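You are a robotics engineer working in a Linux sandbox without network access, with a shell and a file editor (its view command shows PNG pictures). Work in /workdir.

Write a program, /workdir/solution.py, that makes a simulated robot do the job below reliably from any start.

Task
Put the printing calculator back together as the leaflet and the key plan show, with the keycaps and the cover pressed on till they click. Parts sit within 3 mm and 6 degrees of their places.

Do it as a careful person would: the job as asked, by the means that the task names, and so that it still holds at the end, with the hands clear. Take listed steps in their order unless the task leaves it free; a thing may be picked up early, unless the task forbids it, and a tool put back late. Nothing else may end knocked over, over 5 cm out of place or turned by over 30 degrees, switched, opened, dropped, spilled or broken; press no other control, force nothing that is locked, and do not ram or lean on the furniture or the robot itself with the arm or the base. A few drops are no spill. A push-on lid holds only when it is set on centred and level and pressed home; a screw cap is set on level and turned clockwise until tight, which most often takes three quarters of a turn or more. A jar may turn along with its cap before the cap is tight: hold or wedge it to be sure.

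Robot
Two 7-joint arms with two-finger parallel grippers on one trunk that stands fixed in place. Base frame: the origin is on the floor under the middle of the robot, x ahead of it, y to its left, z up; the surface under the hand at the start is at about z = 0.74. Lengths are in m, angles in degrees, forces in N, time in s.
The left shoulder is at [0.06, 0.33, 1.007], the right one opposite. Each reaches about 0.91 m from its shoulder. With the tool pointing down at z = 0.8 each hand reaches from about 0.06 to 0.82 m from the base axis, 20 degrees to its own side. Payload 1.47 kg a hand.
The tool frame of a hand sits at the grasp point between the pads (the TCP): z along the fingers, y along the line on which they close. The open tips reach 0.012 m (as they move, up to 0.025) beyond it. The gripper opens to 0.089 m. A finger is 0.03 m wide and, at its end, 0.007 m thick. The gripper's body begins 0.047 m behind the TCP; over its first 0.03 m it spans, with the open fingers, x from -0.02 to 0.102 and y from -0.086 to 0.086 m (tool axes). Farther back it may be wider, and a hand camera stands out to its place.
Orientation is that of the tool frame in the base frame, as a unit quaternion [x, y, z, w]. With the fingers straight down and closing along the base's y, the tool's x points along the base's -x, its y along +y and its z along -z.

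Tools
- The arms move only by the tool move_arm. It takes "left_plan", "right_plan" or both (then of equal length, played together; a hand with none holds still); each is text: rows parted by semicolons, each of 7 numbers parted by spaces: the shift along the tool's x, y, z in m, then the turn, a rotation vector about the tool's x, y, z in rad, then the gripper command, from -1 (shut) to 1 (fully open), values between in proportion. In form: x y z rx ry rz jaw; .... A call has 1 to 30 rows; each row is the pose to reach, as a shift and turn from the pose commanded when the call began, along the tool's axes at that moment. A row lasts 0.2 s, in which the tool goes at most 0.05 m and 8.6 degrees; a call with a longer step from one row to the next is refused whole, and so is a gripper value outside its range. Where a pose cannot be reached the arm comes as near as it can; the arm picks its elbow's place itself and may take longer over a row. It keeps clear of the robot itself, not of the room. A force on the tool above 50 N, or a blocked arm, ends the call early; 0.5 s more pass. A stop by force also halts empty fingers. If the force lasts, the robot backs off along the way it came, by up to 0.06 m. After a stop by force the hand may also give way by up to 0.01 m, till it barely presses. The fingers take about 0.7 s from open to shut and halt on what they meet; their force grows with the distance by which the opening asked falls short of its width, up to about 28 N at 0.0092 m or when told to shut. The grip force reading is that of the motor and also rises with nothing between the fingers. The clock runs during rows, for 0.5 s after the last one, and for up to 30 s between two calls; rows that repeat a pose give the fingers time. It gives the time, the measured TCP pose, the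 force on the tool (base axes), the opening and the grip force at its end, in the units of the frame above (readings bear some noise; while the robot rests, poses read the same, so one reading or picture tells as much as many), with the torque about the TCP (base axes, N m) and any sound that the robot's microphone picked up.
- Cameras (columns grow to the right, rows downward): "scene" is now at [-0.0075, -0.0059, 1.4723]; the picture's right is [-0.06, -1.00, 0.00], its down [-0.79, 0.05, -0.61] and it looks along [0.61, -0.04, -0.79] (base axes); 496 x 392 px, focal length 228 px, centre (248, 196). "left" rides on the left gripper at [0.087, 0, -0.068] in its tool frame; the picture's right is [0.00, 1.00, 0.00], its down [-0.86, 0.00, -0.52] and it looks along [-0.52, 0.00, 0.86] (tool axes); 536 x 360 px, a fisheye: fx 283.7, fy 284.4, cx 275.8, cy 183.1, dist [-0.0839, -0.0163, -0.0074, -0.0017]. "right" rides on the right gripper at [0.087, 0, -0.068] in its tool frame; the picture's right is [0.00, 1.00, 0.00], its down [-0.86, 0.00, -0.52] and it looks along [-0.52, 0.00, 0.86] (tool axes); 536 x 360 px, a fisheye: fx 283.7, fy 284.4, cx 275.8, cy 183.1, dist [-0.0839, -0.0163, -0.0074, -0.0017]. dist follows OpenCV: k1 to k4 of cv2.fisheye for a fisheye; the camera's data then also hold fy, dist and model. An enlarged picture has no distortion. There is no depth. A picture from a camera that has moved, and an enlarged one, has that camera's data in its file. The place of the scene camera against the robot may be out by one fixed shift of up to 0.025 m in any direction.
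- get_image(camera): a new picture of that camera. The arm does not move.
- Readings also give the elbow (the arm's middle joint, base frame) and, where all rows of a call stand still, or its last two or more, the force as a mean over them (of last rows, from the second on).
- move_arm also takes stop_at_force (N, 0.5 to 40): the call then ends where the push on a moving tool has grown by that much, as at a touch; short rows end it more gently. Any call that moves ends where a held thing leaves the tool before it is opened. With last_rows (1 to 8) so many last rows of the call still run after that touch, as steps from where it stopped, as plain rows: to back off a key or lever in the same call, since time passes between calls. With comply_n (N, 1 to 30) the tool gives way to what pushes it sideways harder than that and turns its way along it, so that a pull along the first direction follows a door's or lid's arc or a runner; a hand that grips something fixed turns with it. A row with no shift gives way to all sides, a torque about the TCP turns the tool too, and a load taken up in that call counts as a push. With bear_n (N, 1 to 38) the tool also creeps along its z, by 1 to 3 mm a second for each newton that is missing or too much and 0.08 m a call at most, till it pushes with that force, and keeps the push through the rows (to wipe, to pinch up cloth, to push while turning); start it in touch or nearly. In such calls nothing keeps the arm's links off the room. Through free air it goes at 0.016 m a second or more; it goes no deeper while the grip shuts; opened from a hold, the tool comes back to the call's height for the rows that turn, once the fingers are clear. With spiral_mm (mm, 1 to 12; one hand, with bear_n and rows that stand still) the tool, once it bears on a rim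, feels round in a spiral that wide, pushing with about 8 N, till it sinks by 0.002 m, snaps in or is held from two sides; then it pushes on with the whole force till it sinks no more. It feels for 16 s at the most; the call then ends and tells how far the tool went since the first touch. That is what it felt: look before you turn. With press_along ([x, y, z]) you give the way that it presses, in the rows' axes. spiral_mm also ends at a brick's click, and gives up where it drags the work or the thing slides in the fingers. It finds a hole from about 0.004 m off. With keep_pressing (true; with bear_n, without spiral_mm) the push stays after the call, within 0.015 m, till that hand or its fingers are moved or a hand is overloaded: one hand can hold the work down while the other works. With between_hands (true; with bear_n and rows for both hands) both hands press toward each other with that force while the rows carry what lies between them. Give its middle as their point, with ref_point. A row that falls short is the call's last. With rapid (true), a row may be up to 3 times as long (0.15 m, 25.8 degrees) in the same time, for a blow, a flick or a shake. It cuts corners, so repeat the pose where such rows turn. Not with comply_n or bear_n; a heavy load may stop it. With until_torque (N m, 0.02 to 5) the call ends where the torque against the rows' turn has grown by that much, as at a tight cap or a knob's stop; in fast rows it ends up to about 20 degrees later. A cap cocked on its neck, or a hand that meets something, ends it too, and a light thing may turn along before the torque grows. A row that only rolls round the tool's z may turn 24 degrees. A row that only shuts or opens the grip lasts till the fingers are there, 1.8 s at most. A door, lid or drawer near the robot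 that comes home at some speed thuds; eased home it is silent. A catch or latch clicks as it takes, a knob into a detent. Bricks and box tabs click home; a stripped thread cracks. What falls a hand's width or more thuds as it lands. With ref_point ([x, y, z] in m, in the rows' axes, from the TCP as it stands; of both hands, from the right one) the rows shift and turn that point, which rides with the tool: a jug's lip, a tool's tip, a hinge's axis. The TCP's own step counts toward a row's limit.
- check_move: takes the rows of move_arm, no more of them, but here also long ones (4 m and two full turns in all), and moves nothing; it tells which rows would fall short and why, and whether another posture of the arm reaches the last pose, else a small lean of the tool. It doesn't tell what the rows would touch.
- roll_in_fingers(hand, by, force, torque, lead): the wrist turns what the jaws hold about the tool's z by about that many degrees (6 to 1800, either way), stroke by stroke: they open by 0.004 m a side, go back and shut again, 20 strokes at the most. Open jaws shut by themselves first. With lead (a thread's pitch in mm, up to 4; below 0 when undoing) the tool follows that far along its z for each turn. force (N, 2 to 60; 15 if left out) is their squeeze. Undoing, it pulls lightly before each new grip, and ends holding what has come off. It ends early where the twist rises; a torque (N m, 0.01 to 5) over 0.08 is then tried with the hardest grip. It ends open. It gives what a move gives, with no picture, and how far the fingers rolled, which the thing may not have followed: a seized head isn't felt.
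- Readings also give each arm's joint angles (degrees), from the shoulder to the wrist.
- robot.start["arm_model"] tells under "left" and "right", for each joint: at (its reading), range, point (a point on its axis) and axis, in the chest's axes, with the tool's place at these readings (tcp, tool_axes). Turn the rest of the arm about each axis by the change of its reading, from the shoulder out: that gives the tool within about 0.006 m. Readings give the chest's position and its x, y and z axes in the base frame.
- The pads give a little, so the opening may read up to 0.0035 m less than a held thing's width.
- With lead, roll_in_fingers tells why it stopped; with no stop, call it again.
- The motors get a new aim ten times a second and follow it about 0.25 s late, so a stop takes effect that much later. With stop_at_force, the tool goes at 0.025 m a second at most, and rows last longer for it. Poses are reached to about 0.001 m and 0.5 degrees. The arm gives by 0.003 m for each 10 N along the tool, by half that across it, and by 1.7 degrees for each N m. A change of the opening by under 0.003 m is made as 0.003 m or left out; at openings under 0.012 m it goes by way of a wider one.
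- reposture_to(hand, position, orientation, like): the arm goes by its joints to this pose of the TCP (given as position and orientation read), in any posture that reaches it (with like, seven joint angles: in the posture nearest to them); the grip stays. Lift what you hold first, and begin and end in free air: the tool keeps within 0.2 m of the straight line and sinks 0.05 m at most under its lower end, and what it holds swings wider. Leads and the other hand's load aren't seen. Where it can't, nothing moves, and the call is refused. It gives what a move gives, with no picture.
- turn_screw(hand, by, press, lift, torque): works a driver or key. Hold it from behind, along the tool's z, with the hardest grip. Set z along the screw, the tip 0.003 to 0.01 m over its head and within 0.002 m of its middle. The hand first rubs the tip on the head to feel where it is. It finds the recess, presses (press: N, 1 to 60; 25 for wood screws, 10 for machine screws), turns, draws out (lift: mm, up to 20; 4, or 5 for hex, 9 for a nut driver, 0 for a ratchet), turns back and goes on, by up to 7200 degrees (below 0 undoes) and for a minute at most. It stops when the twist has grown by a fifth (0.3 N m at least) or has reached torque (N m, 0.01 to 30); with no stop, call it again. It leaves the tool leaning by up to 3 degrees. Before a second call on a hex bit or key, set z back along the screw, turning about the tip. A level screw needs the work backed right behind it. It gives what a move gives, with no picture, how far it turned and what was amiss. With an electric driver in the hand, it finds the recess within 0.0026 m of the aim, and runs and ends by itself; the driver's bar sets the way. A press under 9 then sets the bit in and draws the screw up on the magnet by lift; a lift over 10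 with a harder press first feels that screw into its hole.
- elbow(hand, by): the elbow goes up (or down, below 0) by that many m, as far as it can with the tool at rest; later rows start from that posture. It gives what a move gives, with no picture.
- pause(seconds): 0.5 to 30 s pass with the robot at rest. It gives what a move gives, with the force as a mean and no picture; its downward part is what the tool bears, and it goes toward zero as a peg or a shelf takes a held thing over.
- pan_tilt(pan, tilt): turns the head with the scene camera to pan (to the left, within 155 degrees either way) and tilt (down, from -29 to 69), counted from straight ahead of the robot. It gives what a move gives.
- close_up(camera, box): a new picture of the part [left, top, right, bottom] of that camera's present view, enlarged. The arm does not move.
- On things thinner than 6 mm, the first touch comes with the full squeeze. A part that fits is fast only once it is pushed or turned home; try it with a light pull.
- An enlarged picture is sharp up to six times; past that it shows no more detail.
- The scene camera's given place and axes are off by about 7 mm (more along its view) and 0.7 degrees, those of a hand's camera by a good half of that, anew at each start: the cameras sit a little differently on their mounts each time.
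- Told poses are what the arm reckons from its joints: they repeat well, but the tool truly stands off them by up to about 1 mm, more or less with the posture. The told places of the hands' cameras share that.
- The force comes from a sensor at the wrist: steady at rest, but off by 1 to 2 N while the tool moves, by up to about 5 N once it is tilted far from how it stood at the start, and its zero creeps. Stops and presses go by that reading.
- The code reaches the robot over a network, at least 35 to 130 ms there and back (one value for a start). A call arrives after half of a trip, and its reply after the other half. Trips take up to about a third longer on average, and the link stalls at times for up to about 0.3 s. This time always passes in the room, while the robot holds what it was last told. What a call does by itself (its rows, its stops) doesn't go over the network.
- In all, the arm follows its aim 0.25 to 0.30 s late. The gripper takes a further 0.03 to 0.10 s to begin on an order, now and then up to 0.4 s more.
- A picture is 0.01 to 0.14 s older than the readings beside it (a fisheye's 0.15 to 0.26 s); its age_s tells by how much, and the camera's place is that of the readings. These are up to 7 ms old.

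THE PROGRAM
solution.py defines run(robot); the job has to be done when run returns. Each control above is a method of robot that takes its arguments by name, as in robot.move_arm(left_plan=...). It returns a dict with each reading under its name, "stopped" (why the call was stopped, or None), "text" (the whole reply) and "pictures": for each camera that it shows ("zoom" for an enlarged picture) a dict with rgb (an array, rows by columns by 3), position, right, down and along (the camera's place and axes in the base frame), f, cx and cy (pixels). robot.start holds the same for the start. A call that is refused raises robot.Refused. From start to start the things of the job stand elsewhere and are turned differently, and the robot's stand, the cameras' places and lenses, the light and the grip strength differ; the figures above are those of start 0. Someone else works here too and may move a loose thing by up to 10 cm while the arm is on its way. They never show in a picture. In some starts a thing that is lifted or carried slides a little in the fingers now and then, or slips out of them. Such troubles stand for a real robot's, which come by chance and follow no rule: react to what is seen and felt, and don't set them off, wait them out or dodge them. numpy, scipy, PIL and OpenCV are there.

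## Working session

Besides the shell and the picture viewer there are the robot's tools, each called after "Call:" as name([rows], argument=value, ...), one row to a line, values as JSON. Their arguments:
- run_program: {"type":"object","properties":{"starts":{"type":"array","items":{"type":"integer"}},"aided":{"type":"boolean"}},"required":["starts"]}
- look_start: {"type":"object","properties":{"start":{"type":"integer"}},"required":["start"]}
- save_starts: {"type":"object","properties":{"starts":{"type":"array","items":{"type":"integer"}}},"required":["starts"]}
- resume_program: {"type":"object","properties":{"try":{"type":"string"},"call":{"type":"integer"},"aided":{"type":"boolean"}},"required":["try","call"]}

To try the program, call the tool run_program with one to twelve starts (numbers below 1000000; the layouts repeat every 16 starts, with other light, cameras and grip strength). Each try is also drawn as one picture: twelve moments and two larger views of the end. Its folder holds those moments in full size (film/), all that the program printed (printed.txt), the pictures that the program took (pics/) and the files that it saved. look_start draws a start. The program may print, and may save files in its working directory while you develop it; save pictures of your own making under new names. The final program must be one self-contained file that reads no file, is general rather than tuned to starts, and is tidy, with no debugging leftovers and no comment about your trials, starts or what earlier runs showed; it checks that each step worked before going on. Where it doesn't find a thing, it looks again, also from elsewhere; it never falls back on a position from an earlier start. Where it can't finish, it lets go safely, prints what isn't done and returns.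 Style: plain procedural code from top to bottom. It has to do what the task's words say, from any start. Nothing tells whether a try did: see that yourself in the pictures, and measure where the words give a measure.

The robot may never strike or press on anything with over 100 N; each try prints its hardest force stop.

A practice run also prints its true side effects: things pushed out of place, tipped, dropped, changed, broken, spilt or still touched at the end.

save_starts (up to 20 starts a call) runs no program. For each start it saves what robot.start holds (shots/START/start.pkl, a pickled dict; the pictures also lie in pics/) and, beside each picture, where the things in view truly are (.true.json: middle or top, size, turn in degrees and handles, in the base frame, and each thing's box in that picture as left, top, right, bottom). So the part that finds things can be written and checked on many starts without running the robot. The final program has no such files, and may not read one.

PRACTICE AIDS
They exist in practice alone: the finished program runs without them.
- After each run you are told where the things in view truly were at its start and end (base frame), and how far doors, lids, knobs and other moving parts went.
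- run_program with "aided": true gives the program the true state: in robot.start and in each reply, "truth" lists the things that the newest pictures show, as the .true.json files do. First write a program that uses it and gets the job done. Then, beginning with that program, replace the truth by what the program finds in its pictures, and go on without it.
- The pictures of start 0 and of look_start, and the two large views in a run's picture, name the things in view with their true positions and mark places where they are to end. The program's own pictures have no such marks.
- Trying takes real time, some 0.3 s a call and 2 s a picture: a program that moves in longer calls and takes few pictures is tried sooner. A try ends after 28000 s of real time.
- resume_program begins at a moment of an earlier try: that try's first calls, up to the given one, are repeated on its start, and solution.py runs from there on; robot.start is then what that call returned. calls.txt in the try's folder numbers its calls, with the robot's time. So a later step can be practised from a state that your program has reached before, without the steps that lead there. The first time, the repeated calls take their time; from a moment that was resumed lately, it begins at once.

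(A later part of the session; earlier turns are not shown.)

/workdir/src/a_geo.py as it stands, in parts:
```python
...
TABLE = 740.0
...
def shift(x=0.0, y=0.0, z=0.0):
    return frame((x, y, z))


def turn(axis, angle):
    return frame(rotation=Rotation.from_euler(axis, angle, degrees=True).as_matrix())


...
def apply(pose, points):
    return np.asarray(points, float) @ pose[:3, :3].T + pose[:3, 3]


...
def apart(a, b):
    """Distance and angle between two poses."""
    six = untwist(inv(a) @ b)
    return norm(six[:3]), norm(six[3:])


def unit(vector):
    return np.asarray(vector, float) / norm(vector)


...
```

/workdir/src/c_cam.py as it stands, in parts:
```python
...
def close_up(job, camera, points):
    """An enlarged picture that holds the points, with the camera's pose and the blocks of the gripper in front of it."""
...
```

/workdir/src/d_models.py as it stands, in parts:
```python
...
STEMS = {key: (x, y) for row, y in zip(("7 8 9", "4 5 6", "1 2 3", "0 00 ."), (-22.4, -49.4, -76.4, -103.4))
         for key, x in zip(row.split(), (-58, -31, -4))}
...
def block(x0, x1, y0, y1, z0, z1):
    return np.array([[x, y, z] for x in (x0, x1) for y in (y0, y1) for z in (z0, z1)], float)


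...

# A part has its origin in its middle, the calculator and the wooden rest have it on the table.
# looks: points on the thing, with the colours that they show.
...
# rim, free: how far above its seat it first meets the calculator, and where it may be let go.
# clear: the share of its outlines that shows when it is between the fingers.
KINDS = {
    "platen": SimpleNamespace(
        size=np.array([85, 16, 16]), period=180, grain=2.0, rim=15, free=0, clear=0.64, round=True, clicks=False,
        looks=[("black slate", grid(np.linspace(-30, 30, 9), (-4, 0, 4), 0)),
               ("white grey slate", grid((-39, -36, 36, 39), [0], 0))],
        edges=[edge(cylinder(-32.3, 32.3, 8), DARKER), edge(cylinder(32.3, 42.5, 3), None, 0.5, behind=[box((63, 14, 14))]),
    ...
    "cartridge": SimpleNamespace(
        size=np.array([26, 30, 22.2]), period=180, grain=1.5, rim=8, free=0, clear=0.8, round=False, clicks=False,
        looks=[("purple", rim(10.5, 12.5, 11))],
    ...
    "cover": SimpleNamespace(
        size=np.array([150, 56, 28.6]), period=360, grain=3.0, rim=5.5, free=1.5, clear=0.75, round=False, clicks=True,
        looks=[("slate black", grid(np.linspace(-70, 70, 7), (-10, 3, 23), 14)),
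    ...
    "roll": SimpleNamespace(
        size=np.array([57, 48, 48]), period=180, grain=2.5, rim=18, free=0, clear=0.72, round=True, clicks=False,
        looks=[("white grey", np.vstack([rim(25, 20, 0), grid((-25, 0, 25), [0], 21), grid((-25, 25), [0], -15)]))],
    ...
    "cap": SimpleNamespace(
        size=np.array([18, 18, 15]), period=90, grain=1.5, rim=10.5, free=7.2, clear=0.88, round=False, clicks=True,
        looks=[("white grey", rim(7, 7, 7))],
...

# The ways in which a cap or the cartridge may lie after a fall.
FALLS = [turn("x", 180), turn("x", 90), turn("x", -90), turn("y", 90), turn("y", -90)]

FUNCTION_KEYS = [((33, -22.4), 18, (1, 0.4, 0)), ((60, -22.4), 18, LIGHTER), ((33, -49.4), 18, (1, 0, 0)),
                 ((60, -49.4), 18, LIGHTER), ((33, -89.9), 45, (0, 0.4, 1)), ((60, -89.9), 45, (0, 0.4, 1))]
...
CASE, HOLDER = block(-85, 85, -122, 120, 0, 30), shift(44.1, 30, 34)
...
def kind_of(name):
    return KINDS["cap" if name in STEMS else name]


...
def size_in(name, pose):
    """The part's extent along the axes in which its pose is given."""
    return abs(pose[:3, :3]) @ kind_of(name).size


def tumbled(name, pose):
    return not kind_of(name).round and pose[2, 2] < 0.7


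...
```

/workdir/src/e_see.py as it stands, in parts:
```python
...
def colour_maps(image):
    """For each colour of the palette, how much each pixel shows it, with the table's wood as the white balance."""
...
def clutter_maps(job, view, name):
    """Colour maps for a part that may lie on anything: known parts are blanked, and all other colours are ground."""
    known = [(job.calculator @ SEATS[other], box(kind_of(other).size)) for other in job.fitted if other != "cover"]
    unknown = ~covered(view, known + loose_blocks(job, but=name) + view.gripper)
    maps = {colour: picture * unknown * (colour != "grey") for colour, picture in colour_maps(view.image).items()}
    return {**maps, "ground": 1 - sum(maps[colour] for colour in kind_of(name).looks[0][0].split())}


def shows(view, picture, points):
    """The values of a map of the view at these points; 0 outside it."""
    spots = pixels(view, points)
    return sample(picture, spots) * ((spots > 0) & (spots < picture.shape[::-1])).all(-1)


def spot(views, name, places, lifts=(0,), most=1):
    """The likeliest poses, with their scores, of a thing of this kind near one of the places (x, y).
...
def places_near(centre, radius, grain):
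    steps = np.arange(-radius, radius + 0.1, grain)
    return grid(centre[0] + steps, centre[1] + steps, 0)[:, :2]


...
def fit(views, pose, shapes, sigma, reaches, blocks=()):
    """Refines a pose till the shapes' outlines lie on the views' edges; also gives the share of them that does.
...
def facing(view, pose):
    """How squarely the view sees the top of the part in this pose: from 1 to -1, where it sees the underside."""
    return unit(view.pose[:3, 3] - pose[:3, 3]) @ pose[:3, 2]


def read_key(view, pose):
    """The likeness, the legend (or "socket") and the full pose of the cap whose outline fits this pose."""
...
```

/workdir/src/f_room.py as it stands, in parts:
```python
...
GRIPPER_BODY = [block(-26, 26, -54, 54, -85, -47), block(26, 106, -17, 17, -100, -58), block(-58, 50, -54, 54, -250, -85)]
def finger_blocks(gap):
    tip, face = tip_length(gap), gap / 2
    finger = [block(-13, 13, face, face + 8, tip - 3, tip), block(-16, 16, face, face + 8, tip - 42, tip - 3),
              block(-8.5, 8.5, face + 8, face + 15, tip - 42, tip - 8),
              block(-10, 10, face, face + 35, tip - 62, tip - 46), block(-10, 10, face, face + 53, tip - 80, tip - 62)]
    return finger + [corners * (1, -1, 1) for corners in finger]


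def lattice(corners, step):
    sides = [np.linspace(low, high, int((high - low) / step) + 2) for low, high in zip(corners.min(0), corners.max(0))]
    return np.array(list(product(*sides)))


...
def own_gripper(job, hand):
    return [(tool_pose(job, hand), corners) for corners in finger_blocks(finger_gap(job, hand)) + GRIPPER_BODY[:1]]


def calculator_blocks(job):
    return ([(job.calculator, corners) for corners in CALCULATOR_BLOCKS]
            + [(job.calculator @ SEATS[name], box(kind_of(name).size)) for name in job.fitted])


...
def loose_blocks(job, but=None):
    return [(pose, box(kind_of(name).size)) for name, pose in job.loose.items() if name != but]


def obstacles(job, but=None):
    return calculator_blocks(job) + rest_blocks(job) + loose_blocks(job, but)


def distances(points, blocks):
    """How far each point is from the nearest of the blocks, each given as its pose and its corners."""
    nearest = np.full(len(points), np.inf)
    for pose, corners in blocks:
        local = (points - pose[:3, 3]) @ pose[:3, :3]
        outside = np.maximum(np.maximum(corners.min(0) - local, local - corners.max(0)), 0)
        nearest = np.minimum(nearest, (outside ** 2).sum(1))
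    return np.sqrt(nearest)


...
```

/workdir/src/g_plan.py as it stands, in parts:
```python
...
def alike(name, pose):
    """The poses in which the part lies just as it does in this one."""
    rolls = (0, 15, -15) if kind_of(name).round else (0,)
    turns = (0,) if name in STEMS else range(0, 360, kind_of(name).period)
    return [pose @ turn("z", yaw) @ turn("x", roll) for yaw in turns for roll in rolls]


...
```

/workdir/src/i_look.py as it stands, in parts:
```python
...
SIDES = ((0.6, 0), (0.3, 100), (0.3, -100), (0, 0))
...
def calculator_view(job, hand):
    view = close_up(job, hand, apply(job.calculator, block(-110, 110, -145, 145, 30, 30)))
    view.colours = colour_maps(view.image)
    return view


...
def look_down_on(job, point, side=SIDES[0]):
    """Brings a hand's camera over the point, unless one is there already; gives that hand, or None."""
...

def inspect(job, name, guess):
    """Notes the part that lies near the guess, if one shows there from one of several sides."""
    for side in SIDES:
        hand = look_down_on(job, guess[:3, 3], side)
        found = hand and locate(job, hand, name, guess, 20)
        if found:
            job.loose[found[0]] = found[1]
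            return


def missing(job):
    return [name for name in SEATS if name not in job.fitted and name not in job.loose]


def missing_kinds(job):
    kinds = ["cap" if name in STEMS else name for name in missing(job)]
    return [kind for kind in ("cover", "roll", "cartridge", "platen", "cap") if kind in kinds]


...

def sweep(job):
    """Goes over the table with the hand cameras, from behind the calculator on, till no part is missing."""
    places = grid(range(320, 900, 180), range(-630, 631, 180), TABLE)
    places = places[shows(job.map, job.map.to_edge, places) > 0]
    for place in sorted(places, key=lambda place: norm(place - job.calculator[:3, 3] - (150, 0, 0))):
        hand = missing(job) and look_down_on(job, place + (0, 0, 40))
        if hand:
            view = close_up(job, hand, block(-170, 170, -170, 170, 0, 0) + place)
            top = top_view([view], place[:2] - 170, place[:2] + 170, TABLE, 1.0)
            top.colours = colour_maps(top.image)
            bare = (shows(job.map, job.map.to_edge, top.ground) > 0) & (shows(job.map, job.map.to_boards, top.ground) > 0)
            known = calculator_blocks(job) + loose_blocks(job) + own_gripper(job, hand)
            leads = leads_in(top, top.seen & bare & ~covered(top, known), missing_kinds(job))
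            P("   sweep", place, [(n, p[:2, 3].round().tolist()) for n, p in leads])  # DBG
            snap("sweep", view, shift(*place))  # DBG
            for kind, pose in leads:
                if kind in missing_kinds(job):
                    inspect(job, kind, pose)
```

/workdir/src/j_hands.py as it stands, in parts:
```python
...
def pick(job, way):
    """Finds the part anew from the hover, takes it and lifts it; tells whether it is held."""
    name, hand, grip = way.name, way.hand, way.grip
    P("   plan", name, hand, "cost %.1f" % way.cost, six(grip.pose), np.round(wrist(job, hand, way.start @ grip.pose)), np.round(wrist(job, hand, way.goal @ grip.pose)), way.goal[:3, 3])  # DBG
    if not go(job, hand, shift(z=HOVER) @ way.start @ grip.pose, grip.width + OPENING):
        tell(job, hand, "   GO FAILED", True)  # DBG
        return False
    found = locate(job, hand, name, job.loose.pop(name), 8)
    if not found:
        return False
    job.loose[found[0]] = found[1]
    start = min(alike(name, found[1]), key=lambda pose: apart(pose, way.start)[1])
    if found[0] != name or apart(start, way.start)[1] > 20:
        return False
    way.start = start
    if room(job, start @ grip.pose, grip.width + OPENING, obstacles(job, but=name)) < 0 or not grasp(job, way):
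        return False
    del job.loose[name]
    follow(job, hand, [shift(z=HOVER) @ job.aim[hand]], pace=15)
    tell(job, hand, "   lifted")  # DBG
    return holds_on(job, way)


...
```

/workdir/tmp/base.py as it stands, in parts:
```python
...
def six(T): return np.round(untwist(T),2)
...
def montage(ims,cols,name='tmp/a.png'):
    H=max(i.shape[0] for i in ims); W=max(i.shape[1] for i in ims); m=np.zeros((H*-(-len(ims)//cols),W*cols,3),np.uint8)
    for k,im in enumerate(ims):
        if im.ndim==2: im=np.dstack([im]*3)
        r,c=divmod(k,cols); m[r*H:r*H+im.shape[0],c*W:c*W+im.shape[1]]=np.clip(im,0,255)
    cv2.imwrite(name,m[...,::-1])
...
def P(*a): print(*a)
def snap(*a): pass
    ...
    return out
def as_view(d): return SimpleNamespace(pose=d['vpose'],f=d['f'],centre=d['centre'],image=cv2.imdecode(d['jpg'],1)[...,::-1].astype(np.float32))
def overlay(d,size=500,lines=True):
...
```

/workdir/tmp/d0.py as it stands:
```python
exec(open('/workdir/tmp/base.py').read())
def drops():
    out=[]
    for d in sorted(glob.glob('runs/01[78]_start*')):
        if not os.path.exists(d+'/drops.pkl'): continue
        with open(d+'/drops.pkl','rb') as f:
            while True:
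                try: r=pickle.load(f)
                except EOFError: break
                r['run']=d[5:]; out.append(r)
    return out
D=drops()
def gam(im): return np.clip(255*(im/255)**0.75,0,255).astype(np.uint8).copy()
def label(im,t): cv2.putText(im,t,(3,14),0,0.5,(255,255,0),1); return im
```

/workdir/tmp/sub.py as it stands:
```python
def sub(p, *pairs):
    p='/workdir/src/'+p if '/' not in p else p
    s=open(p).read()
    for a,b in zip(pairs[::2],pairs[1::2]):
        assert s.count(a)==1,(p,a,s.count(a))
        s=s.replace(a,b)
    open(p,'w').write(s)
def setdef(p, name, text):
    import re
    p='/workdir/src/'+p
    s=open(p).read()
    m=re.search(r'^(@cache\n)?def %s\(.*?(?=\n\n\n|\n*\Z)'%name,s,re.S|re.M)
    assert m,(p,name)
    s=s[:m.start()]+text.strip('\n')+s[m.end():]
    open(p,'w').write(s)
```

View /workdir/tmp/a.png

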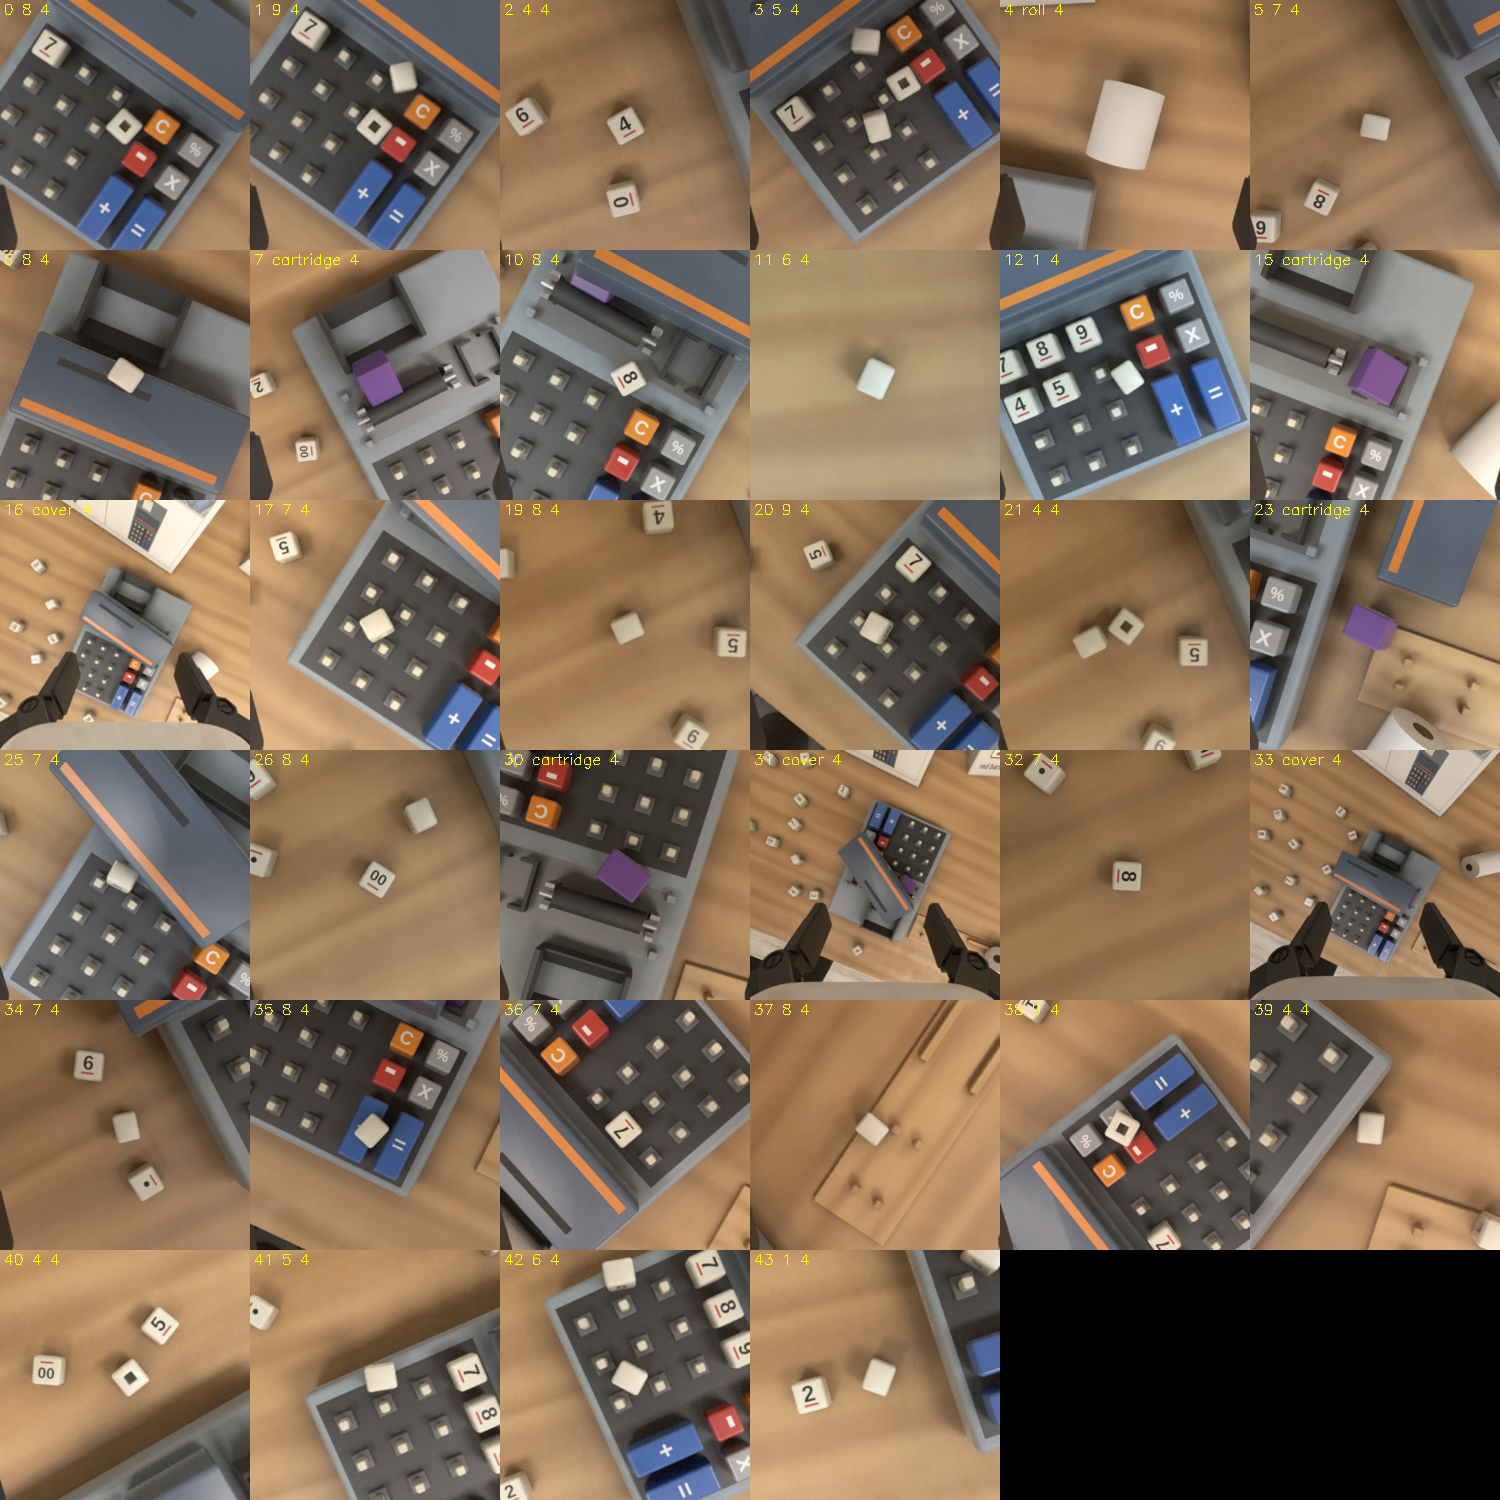

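```bash
cd /workdir && cat > tmp/e1.py <<'E'
exec(open('/workdir/tmp/sub.py').read())
setdef('i_look.py','fit_loose','''
def fit_loose(views, name, guess, spotted, blocks):
    """The pose of a loose part and the share of its outlines that shows: flat, propped on something, or fallen over."""
    kind = kind_of(name)
    yaws = (0, 90) if len(views) == 1 else range(0, 180, 30)
    upright = [pose @ turn("z", yaw) for pose in spotted for yaw in yaws]
    fallen = [pose @ shift(z=(size_in(name, fall) - kind.size)[2] / 2) @ fall for pose in upright for fall in kind.falls]
    options = [(pose, True, -0.08) for pose in [guess] + upright + fallen * (len(views) > 1)]
    if len(views) == 1:
        options[:0] = [(guess, False, 0.03)] + [(pose, False, 0) for pose in upright] + [(pose, False, -0.05) for pose in fallen]
    best, best_share, best_score = guess, 0, 0
    for start, propped, bonus in options:
        if best_score < 1 + bonus:
            height, tilt = (8, 12) if propped else (0.7, 0.3)
            up = abs(start[2, :3]).round()
            sigma = np.r_[np.where(up, height, 8), np.where(up, 10, tilt) * (0.001 if kind.round else 1, 1, 1)]
            pose, share = fit(views, start, kind.edges, sigma, (3 * kind.grain, 1.5 * kind.grain, 1.5, 0.8, 0.5), blocks)
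            score = share + bonus - 0.1 * (name == "cartridge" and max(facing(view, pose) for view in views) < 0.2)
            if score > best_score:
                best, best_share, best_score = pose, share, score
    return best, best_share
''')
E
python tmp/e1.py; grep -n "FALLS" src/*.py; diff <(cat old/src4/d_models.py) src/d_models.py; sed -n 1,200p tmp/d2.py
```

```text
src/d_models.py:142:FALLS = [turn("x", 180), turn("x", 90), turn("x", -90), turn("y", 90), turn("y", -90)]
src/g_plan.py:129:    return way_aside(job, name) or way_aside(job, name, falls=FALLS[1:], onward=onward)
exec(open('/workdir/tmp/d0.py').read())
ims=[]
for i in map(int,sys.argv[1].split(',')):
    r=D[i]; v=as_view(r['wide'][0]); c=r['calculator'][:2,3]
    top=top_view([v],c-150,c+150,TABLE+40,1.0); m=colour_maps(top.image)
    ims.append(label(gam(top.image),'%d %s'%(i,r['name'])))
    ims.append(np.dstack([m['white']+m['red']+0.5*m['purple'],m['white']+0.4*m['grey'],m['white']+m['purple']+0.6*m['black']])*255)
montage(ims,6)
```

```bash
cd /workdir && cat > tmp/e1.py <<'E'
exec(open('/workdir/tmp/sub.py').read())
sub('d_models.py',
'''# The ways in which a cap or the cartridge may lie after a fall.
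FALLS = [turn("x", 180), turn("x", 90), turn("x", -90), turn("y", 90), turn("y", -90)]

''','',
'''# A part has its origin in its middle''','''FALLS = [turn("x", 180), turn("x", 90), turn("x", -90), turn("y", 90), turn("y", -90)]

# A part has its origin in its middle''',
'''# clear: the share of its outlines that shows when it is between the fingers.
''','''# clear: the share of its outlines that shows when it is between the fingers.
# falls: the ways in which it may have turned over when it has been dropped.
''',
'clear=0.64, round=True, clicks=False,','clear=0.64, round=True, clicks=False, falls=[],',
'clear=0.8, round=False, clicks=False,','clear=0.8, round=False, clicks=False, falls=FALLS,',
'clear=0.75, round=False, clicks=True,','clear=0.75, round=False, clicks=True, falls=[],',
'clear=0.72, round=True, clicks=False,','clear=0.72, round=True, clicks=False, falls=FALLS[4:],',
'clear=0.88, round=False, clicks=True,','clear=0.88, round=False, clicks=True, falls=FALLS,',
'''    return not kind_of(name).round and pose[2, 2] < 0.7''','''    return abs(pose[2, 0]) > 0.7 if kind_of(name).round else pose[2, 2] < 0.7


def aloft(name, pose):
    """Whether the part lies on something higher than the wooden rest."""
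    return pose[2, 3] - size_in(name, pose)[2] / 2 > TABLE + 18''')
sub('a_geo.py','''def unit(vector):''','''def nearest(poses, to):
    """The one of the poses that is turned least against the given one."""
    return min(poses, key=lambda pose: apart(pose, to)[1])


def unit(vector):''')
sub('f_room.py','''    nearest = np.full(len(points), np.inf)''','''    least = np.full(len(points), np.inf)''',
'''        nearest = np.minimum(nearest, (outside ** 2).sum(1))
    return np.sqrt(nearest)''','''        least = np.minimum(least, (outside ** 2).sum(1))
    return np.sqrt(least)''')
setdef('i_look.py','locate','''
def identify_cap(job, views, name, pose, guess):
    """The name and the full pose of the cap whose outline fits this pose, and whether its legend shows.

    What the views leave open is taken from the guess; the name is None if this may be no cap at all.
    """
    likeness, key, pose = max((read_key(view, pose) for view in views), key=lambda reading: reading[0])
    P("   read", key, "%.2f" % likeness, "facing", np.array([facing(view, pose) for view in views]))  # DBG
    legible = likeness + 0.2 * (key == name) > 0.85
    if legible and key in STEMS:
        return key, pose, True
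    overs = (0,) if legible else (0, 180)
    pose = nearest([pose @ turn("z", yaw) @ turn("x", over) for yaw in range(0, 360, 90) for over in overs], guess)
    distance, angle = apart(pose, guess)
    if not (legible or name in STEMS and distance < 10 and angle < 20 or len(views) > 1 and abs(pose[2, 2]) < 0.7):
        return None, pose, False
    return name if name in STEMS else next(key for key in missing(job) if key in STEMS), pose, False


def locate(job, views, name, guess, within):
    """Notes the loose part of this kind that the views show near the guess; gives its own name, or None.

    From several views together it is also found where it lies on something.
    """
    kind = kind_of(name)
    for view in views:
        view.colours = colour_maps(view.image) if len(views) == 1 else clutter_maps(job, view, name)
    found = spot(views, name, places_near(guess[:2, 3], within, kind.grain), (0,) if len(views) == 1 else range(0, 64, 4))
    pose, share = fit_loose(views, name, guess, [pose for score, pose in found if score > 0.25], obstacles(job))
    P("   located", name, len(views), "score %.2f share %.2f" % (found[0][0] if found else 0, share), six(pose), "off", (pose - guess)[:3, 3], "up", pose[2, :3])  # DBG
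    for view in views: snap("locate " + name, view, pose, guess)  # DBG
    legible = False
    if kind is KINDS["cap"]:
        name, pose, legible = identify_cap(job, views, name, pose, guess)
    elif name == "cartridge" and all(abs(facing(view, pose)) < 0.2 for view in views):
        pose = nearest([pose, pose @ turn("x", 180), pose @ turn("y", 180), pose @ turn("z", 180)], guess)
    if name is None or name in job.fitted or share < (0.45 if legible else 0.6):
        return None
    job.loose[name] = pose
    return name


def part_view(job, hand, name, guess, within):
    span = norm(kind_of(name).size[:2]) / 2 + within + 25
    return close_up(job, hand, block(-span, span, -span, span, 0, 0) + guess[:3, 3])


def look_again(job, hand, name):
    """Finds a known part anew from where the hand is; tells whether it is still there."""
    guess = job.loose.pop(name)
    return locate(job, [part_view(job, hand, name, guess, 8)], name, guess, 8) == name
''')
setdef('i_look.py','inspect','''
def inspect(job, name, guess):
    """Notes the part that lies near the guess, if it shows from one side or else from all sides together."""
    views = []
    for side in SIDES:
        hand = look_down_on(job, guess[:3, 3], side)
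        if hand:
            views.append(part_view(job, hand, name, guess, 20))
            if not aloft(name, guess) and locate(job, views[-1:], name, guess, 20):
                return
    if len(views) > 1:
        locate(job, views, name, guess, 20)
''')
sub('i_look.py','''            top.colours = colour_maps(top.image)
''','','calculator_blocks(job) + loose_blocks(job) + own_gripper(job, hand)','calculator_blocks(job) + loose_blocks(job) + view.gripper',
'''def sweep(job):''','''def search_calculator(job):
    """Looks on top of the calculator, from side after side, till no part is missing."""
    for side in SIDES:
        hand = missing(job) and look_down_on(job, apply(job.calculator, (0, 0, 40)), side)
        if hand:
            view = calculator_view(job, hand)
            for kind in missing_kinds(job):
                view.colours = clutter_maps(job, view, kind)
                places = apply(job.calculator, lattice(CASE * (1, 1, 0), KINDS[kind].grain))[::2, :2]
                leads = spot([view], kind, places, (35,), most=2)
                P("   on calculator", kind, [(round(s, 2), apply(inv(job.calculator), p[:3, 3]).round().tolist()) for s, p in leads])  # DBG
                snap("search", view, job.calculator)  # DBG
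                for score, pose in leads:
                    if score > 0.3 and kind in missing_kinds(job):
                        inspect(job, kind, pose)


def sweep(job):''')
sub('j_hands.py','''    found = locate(job, hand, name, job.loose.pop(name), 8)
    if not found:
        return False
    job.loose[found[0]] = found[1]
    start = min(alike(name, found[1]), key=lambda pose: apart(pose, way.start)[1])
    if found[0] != name or apart(start, way.start)[1] > 20:
        return False
''','''    if not look_again(job, hand, name):
        return False
    start = nearest(alike(name, job.loose[name]), way.start)
    if apart(start, way.start)[1] > 20:
        return False
''')
sub('tmp/base.py'.replace('tmp/','/workdir/tmp/'),"def as_view(d): return SimpleNamespace(","def as_view(d): return SimpleNamespace(gripper=[(d['tool'],c) for c in finger_blocks(d['gap'])+GRIPPER_BODY[:1]] if d.get('tool') is not None else [],")
E
python tmp/e1.py
cat > tmp/d4.py <<'E'
exec(open('/workdir/tmp/d0.py').read())
def mkjob(r):
    job=SimpleNamespace(calculator=r['calculator'],fitted=list(r['fitted']),loose=dict(r['loose']),rest=r['rest'],map=None,failed=[])
    return job
if __name__=='__main__':
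  for i,r in enumerate(D):
    if not r['wide']: continue
    job=mkjob(r); kind='cap' if r['name'] in STEMS else r['name']
    v=as_view(r['wide'][0]); t0=time.time()
    v.colours=clutter_maps(job,v,kind)
    places = apply(job.calculator, lattice(CASE * (1, 1, 0), KINDS[kind].grain))[::2, :2]
    leads=spot([v],kind,places,(35,),most=4)
    t=r['truth']; c=t and apply(inv(r['calculator']),np.array(t['centre'])*1000).round()
    print(i,r['name'],c,[(round(float(s),2),apply(inv(job.calculator),p[:3,3])[:2].round().astype(int).tolist()) for s,p in leads],'%.1fs'%(time.time()-t0),flush=True)
E
timeout 500 python tmp/d4.py
```

```text
0 8 [ 11. -36.  39.] [(0.92, [12, -37]), (0.31, [67, -49]), (0.3, [3, -104]), (0.27, [67, -22])] 1.0s
1 9 [ 12. -49.  37.] [(0.93, [12, -49]), (0.68, [9, -11]), (0.32, [67, -49]), (0.31, [27, -40])] 0.9s
2 4 [-143.   -5.    7.] [(0.92, [12, -47]), (0.67, [9, -11]), (0.31, [67, -49]), (0.3, [2, -104])] 0.9s
3 5 [-20. -61.  41.] [(0.91, [12, -49]), (0.79, [-18, -62]), (0.66, [9, -11]), (0.31, [27, -40])] 0.9s
4 roll [100. 173.  24.] [(0.44, [83, 120]), (0.29, [80, -112]), (0.27, [-48, -40]), (0.25, [53, -37])] 0.7s
5 7 [-135.   -9.    9.] [(0.35, [-24, -104]), (0.32, [67, -49]), (0.31, [84, -98]), (0.31, [3, -104])] 0.9s
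6 8 [-12.  54.  68.] [(0.84, [-22, 50]), (0.51, [-61, -91]), (0.41, [-4, -102]), (0.41, [-49, -104])] 0.8s
7 cartridge [-38.  54.  48.] [(0.92, [-36, 53]), (0.4, [-7, 60]), (0.27, [-16, 32]), (0.21, [-57, 72])] 1.7s
8 cover None [(0.9, [25, 96]), (0.61, [-58, 39]), (0.59, [73, 30]), (0.47, [40, -86])] 1.7s
9 7 None [(0.33, [84, -122]), (0.33, [84, -101]), (0.32, [57, -122]), (0.31, [-10, -104])] 0.9s
10 8 [11.  2. 37.] [(0.88, [11, 2]), (0.33, [85, -122]), (0.32, [3, -104]), (0.32, [60, -49])] 0.9s
11 6 [-184.    9.    9.] [(0.75, [58, -98]), (0.74, [31, -85]), (0.68, [58, -80]), (0.67, [58, -47])] 0.9s
12 1 [ 11. -58.  39.] [(0.83, [10, -58]), (0.77, [31, -85]), (0.76, [58, -77]), (0.75, [61, -99])] 0.9s
13 2 None [(0.84, [12, -58]), (0.4, [60, -49]), (0.36, [60, -22]), (0.33, [-63, -104])] 0.8s
14 3 None [(0.83, [12, -58]), (0.83, [-45, -80]), (0.41, [60, -49]), (0.36, [60, -22])] 0.9s
15 cartridge [42. 30. 48.] [(1.02, [40, 30]), (0.29, [12, 26]), (0.25, [22, 53]), (0.25, [30, 4])] 1.6s
16 cover [-8. 27. 53.] [(0.54, [-1, 93]), (0.54, [-70, 36]), (0.5, [-10, -14]), (0.49, [61, 12])] 1.8s
17 7 [-41. -66.  41.] [(0.85, [-43, -65]), (0.34, [70, -104]), (0.33, [60, -49]), (0.32, [84, -85])] 0.9s
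18 8 None [(0.86, [-43, -65]), (0.34, [70, -104]), (0.34, [67, -49]), (0.33, [84, -91])] 0.8s
19 8 [-177.  -28.    9.] [(0.81, [-46, -71]), (0.34, [-10, -104]), (0.32, [67, -49]), (0.32, [69, -104])] 0.8s
20 9 [-45. -71.  41.] [(0.83, [-46, -71]), (0.71, [-75, 114]), (0.67, [79, -122]), (0.66, [58, -116])] 0.9s
21 4 [-150.  -29.    7.] [(0.79, [-46, -71]), (0.75, [-75, 113]), (0.35, [-10, -104]), (0.31, [69, -104])] 0.8s
22 5 None [(0.8, [-46, -71]), (0.75, [-75, 113]), (0.33, [-10, -104]), (0.31, [67, -49])] 0.8s
23 cartridge [117. -26.  18.] [(0.33, [84, -17]), (0.15, [34, -70])] 1.6s
24 cover None [(0.59, [-61, 78]), (0.55, [61, -8]), (0.51, [40, -86]), (0.48, [19, 93])] 1.6s
25 7 [-48. -10.  41.] [(0.61, [-46, -10]), (0.43, [-82, -122]), (0.4, [-34, -118]), (0.4, [-67, -103])] 0.8s
26 8 [-171.  -47.    7.] [(0.58, [-43, -11]), (0.3, [69, -49]), (0.29, [60, -22]), (0.29, [-22, -103])] 0.8s
27 7 None [(0.34, [2, -104]), (0.34, [19, -117]), (0.33, [-22, -104]), (0.32, [67, -49])] 0.9s
28 8 None [(0.73, [-18, -37]), (0.34, [-22, -104]), (0.33, [21, -117]), (0.33, [3, -104])] 0.9s
29 4 None [(0.79, [-22, -87]), (0.76, [-18, -37]), (0.34, [3, -104]), (0.33, [18, -117])] 0.9s
30 cartridge [-32.   2.  42.] [(0.93, [-31, 2]), (0.16, [-54, 20]), (0.16, [33, -73]), (0.15, [-10, -18])] 1.7s
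31 cover [16. 17. 62.] [(0.67, [-1, -92]), (0.57, [73, -39]), (0.48, [-52, -36]), (0.45, [25, 84])] 1.7s
32 7 [230. -68.   6.] [(0.37, [-83, 99]), (0.36, [-73, 115]), (0.31, [-83, 78]), (0.25, [-51, -104])] 0.9s
33 cover [-33.  23.  56.] [(0.51, [-79, 42]), (0.51, [-40, -56]), (0.4, [-22, 93]), (0.35, [5, 18])] 1.9s
34 7 [-134.  -46.   10.] [(0.35, [-24, -118]), (0.31, [67, -47]), (0.31, [43, -118]), (0.3, [-10, -104])] 0.9s
35 8 [ 39. -86.  55.] [(0.89, [42, -94]), (0.34, [-24, -118]), (0.33, [84, -98]), (0.32, [43, -118])] 0.8s
36 7 [-29. -22.  42.] [(0.85, [-31, -22]), (0.65, [-72, 120]), (0.43, [-79, 104]), (0.28, [70, 101])] 0.8s
37 8 [-192.  -79.   13.] [(0.85, [-31, -22]), (0.64, [-72, 120]), (0.43, [-81, 104]), (0.28, [-84, 71])] 0.8s
38 9 [ 52. -48.  53.] [(0.93, [54, -50]), (0.85, [-31, -22]), (0.64, [-72, 120]), (0.42, [-79, 104])] 0.8s
39 4 [-97. -84.   9.] [(0.94, [54, -50]), (0.85, [-31, -22]), (0.64, [-73, 120]), (0.51, [-81, -73])] 0.8s
40 4 [-132.   38.    7.] [(0.35, [69, -49]), (0.33, [69, 102]), (0.31, [69, -104]), (0.31, [69, -22])] 0.8s
41 5 [-77. -71.  39.] [(0.81, [-74, -70]), (0.33, [69, -49]), (0.32, [69, -22]), (0.31, [69, 102])] 0.8s
42 6 [-18. -91.  39.] [(0.81, [-74, -70]), (0.73, [-16, -89]), (0.35, [69, -49]), (0.33, [69, -22])] 0.8s
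43 1 [  28. -161.    9.] [(0.8, [-74, -70]), (0.71, [-16, -89]), (0.36, [69, -49]), (0.33, [69, -22])] 0.8s
```

```bash
cd /workdir && cat > tmp/d5.py <<'E'
exec(open('/workdir/tmp/d4.py').read().split("if __name__")[0])
ims=[]
for i in (8,16,24,31,33):
    r=D[i]; job=mkjob(r); v=as_view(r['wide'][0]); m=colour_maps(v.image)
    rs=lambda a: cv2.resize(a,(400,400),interpolation=cv2.INTER_AREA)
    ims.append(label(rs(gam(v.image)),'%d'%i))
    ims.append(rs(np.dstack([m['red'],m['wood']*0.5,m['blue']])*255))
    ims.append(rs(np.dstack([m['black'],m['slate'],m['grey']])*255))
montage(ims,3)
E
timeout 100 python tmp/d5.py
```

```text
(no output)
```

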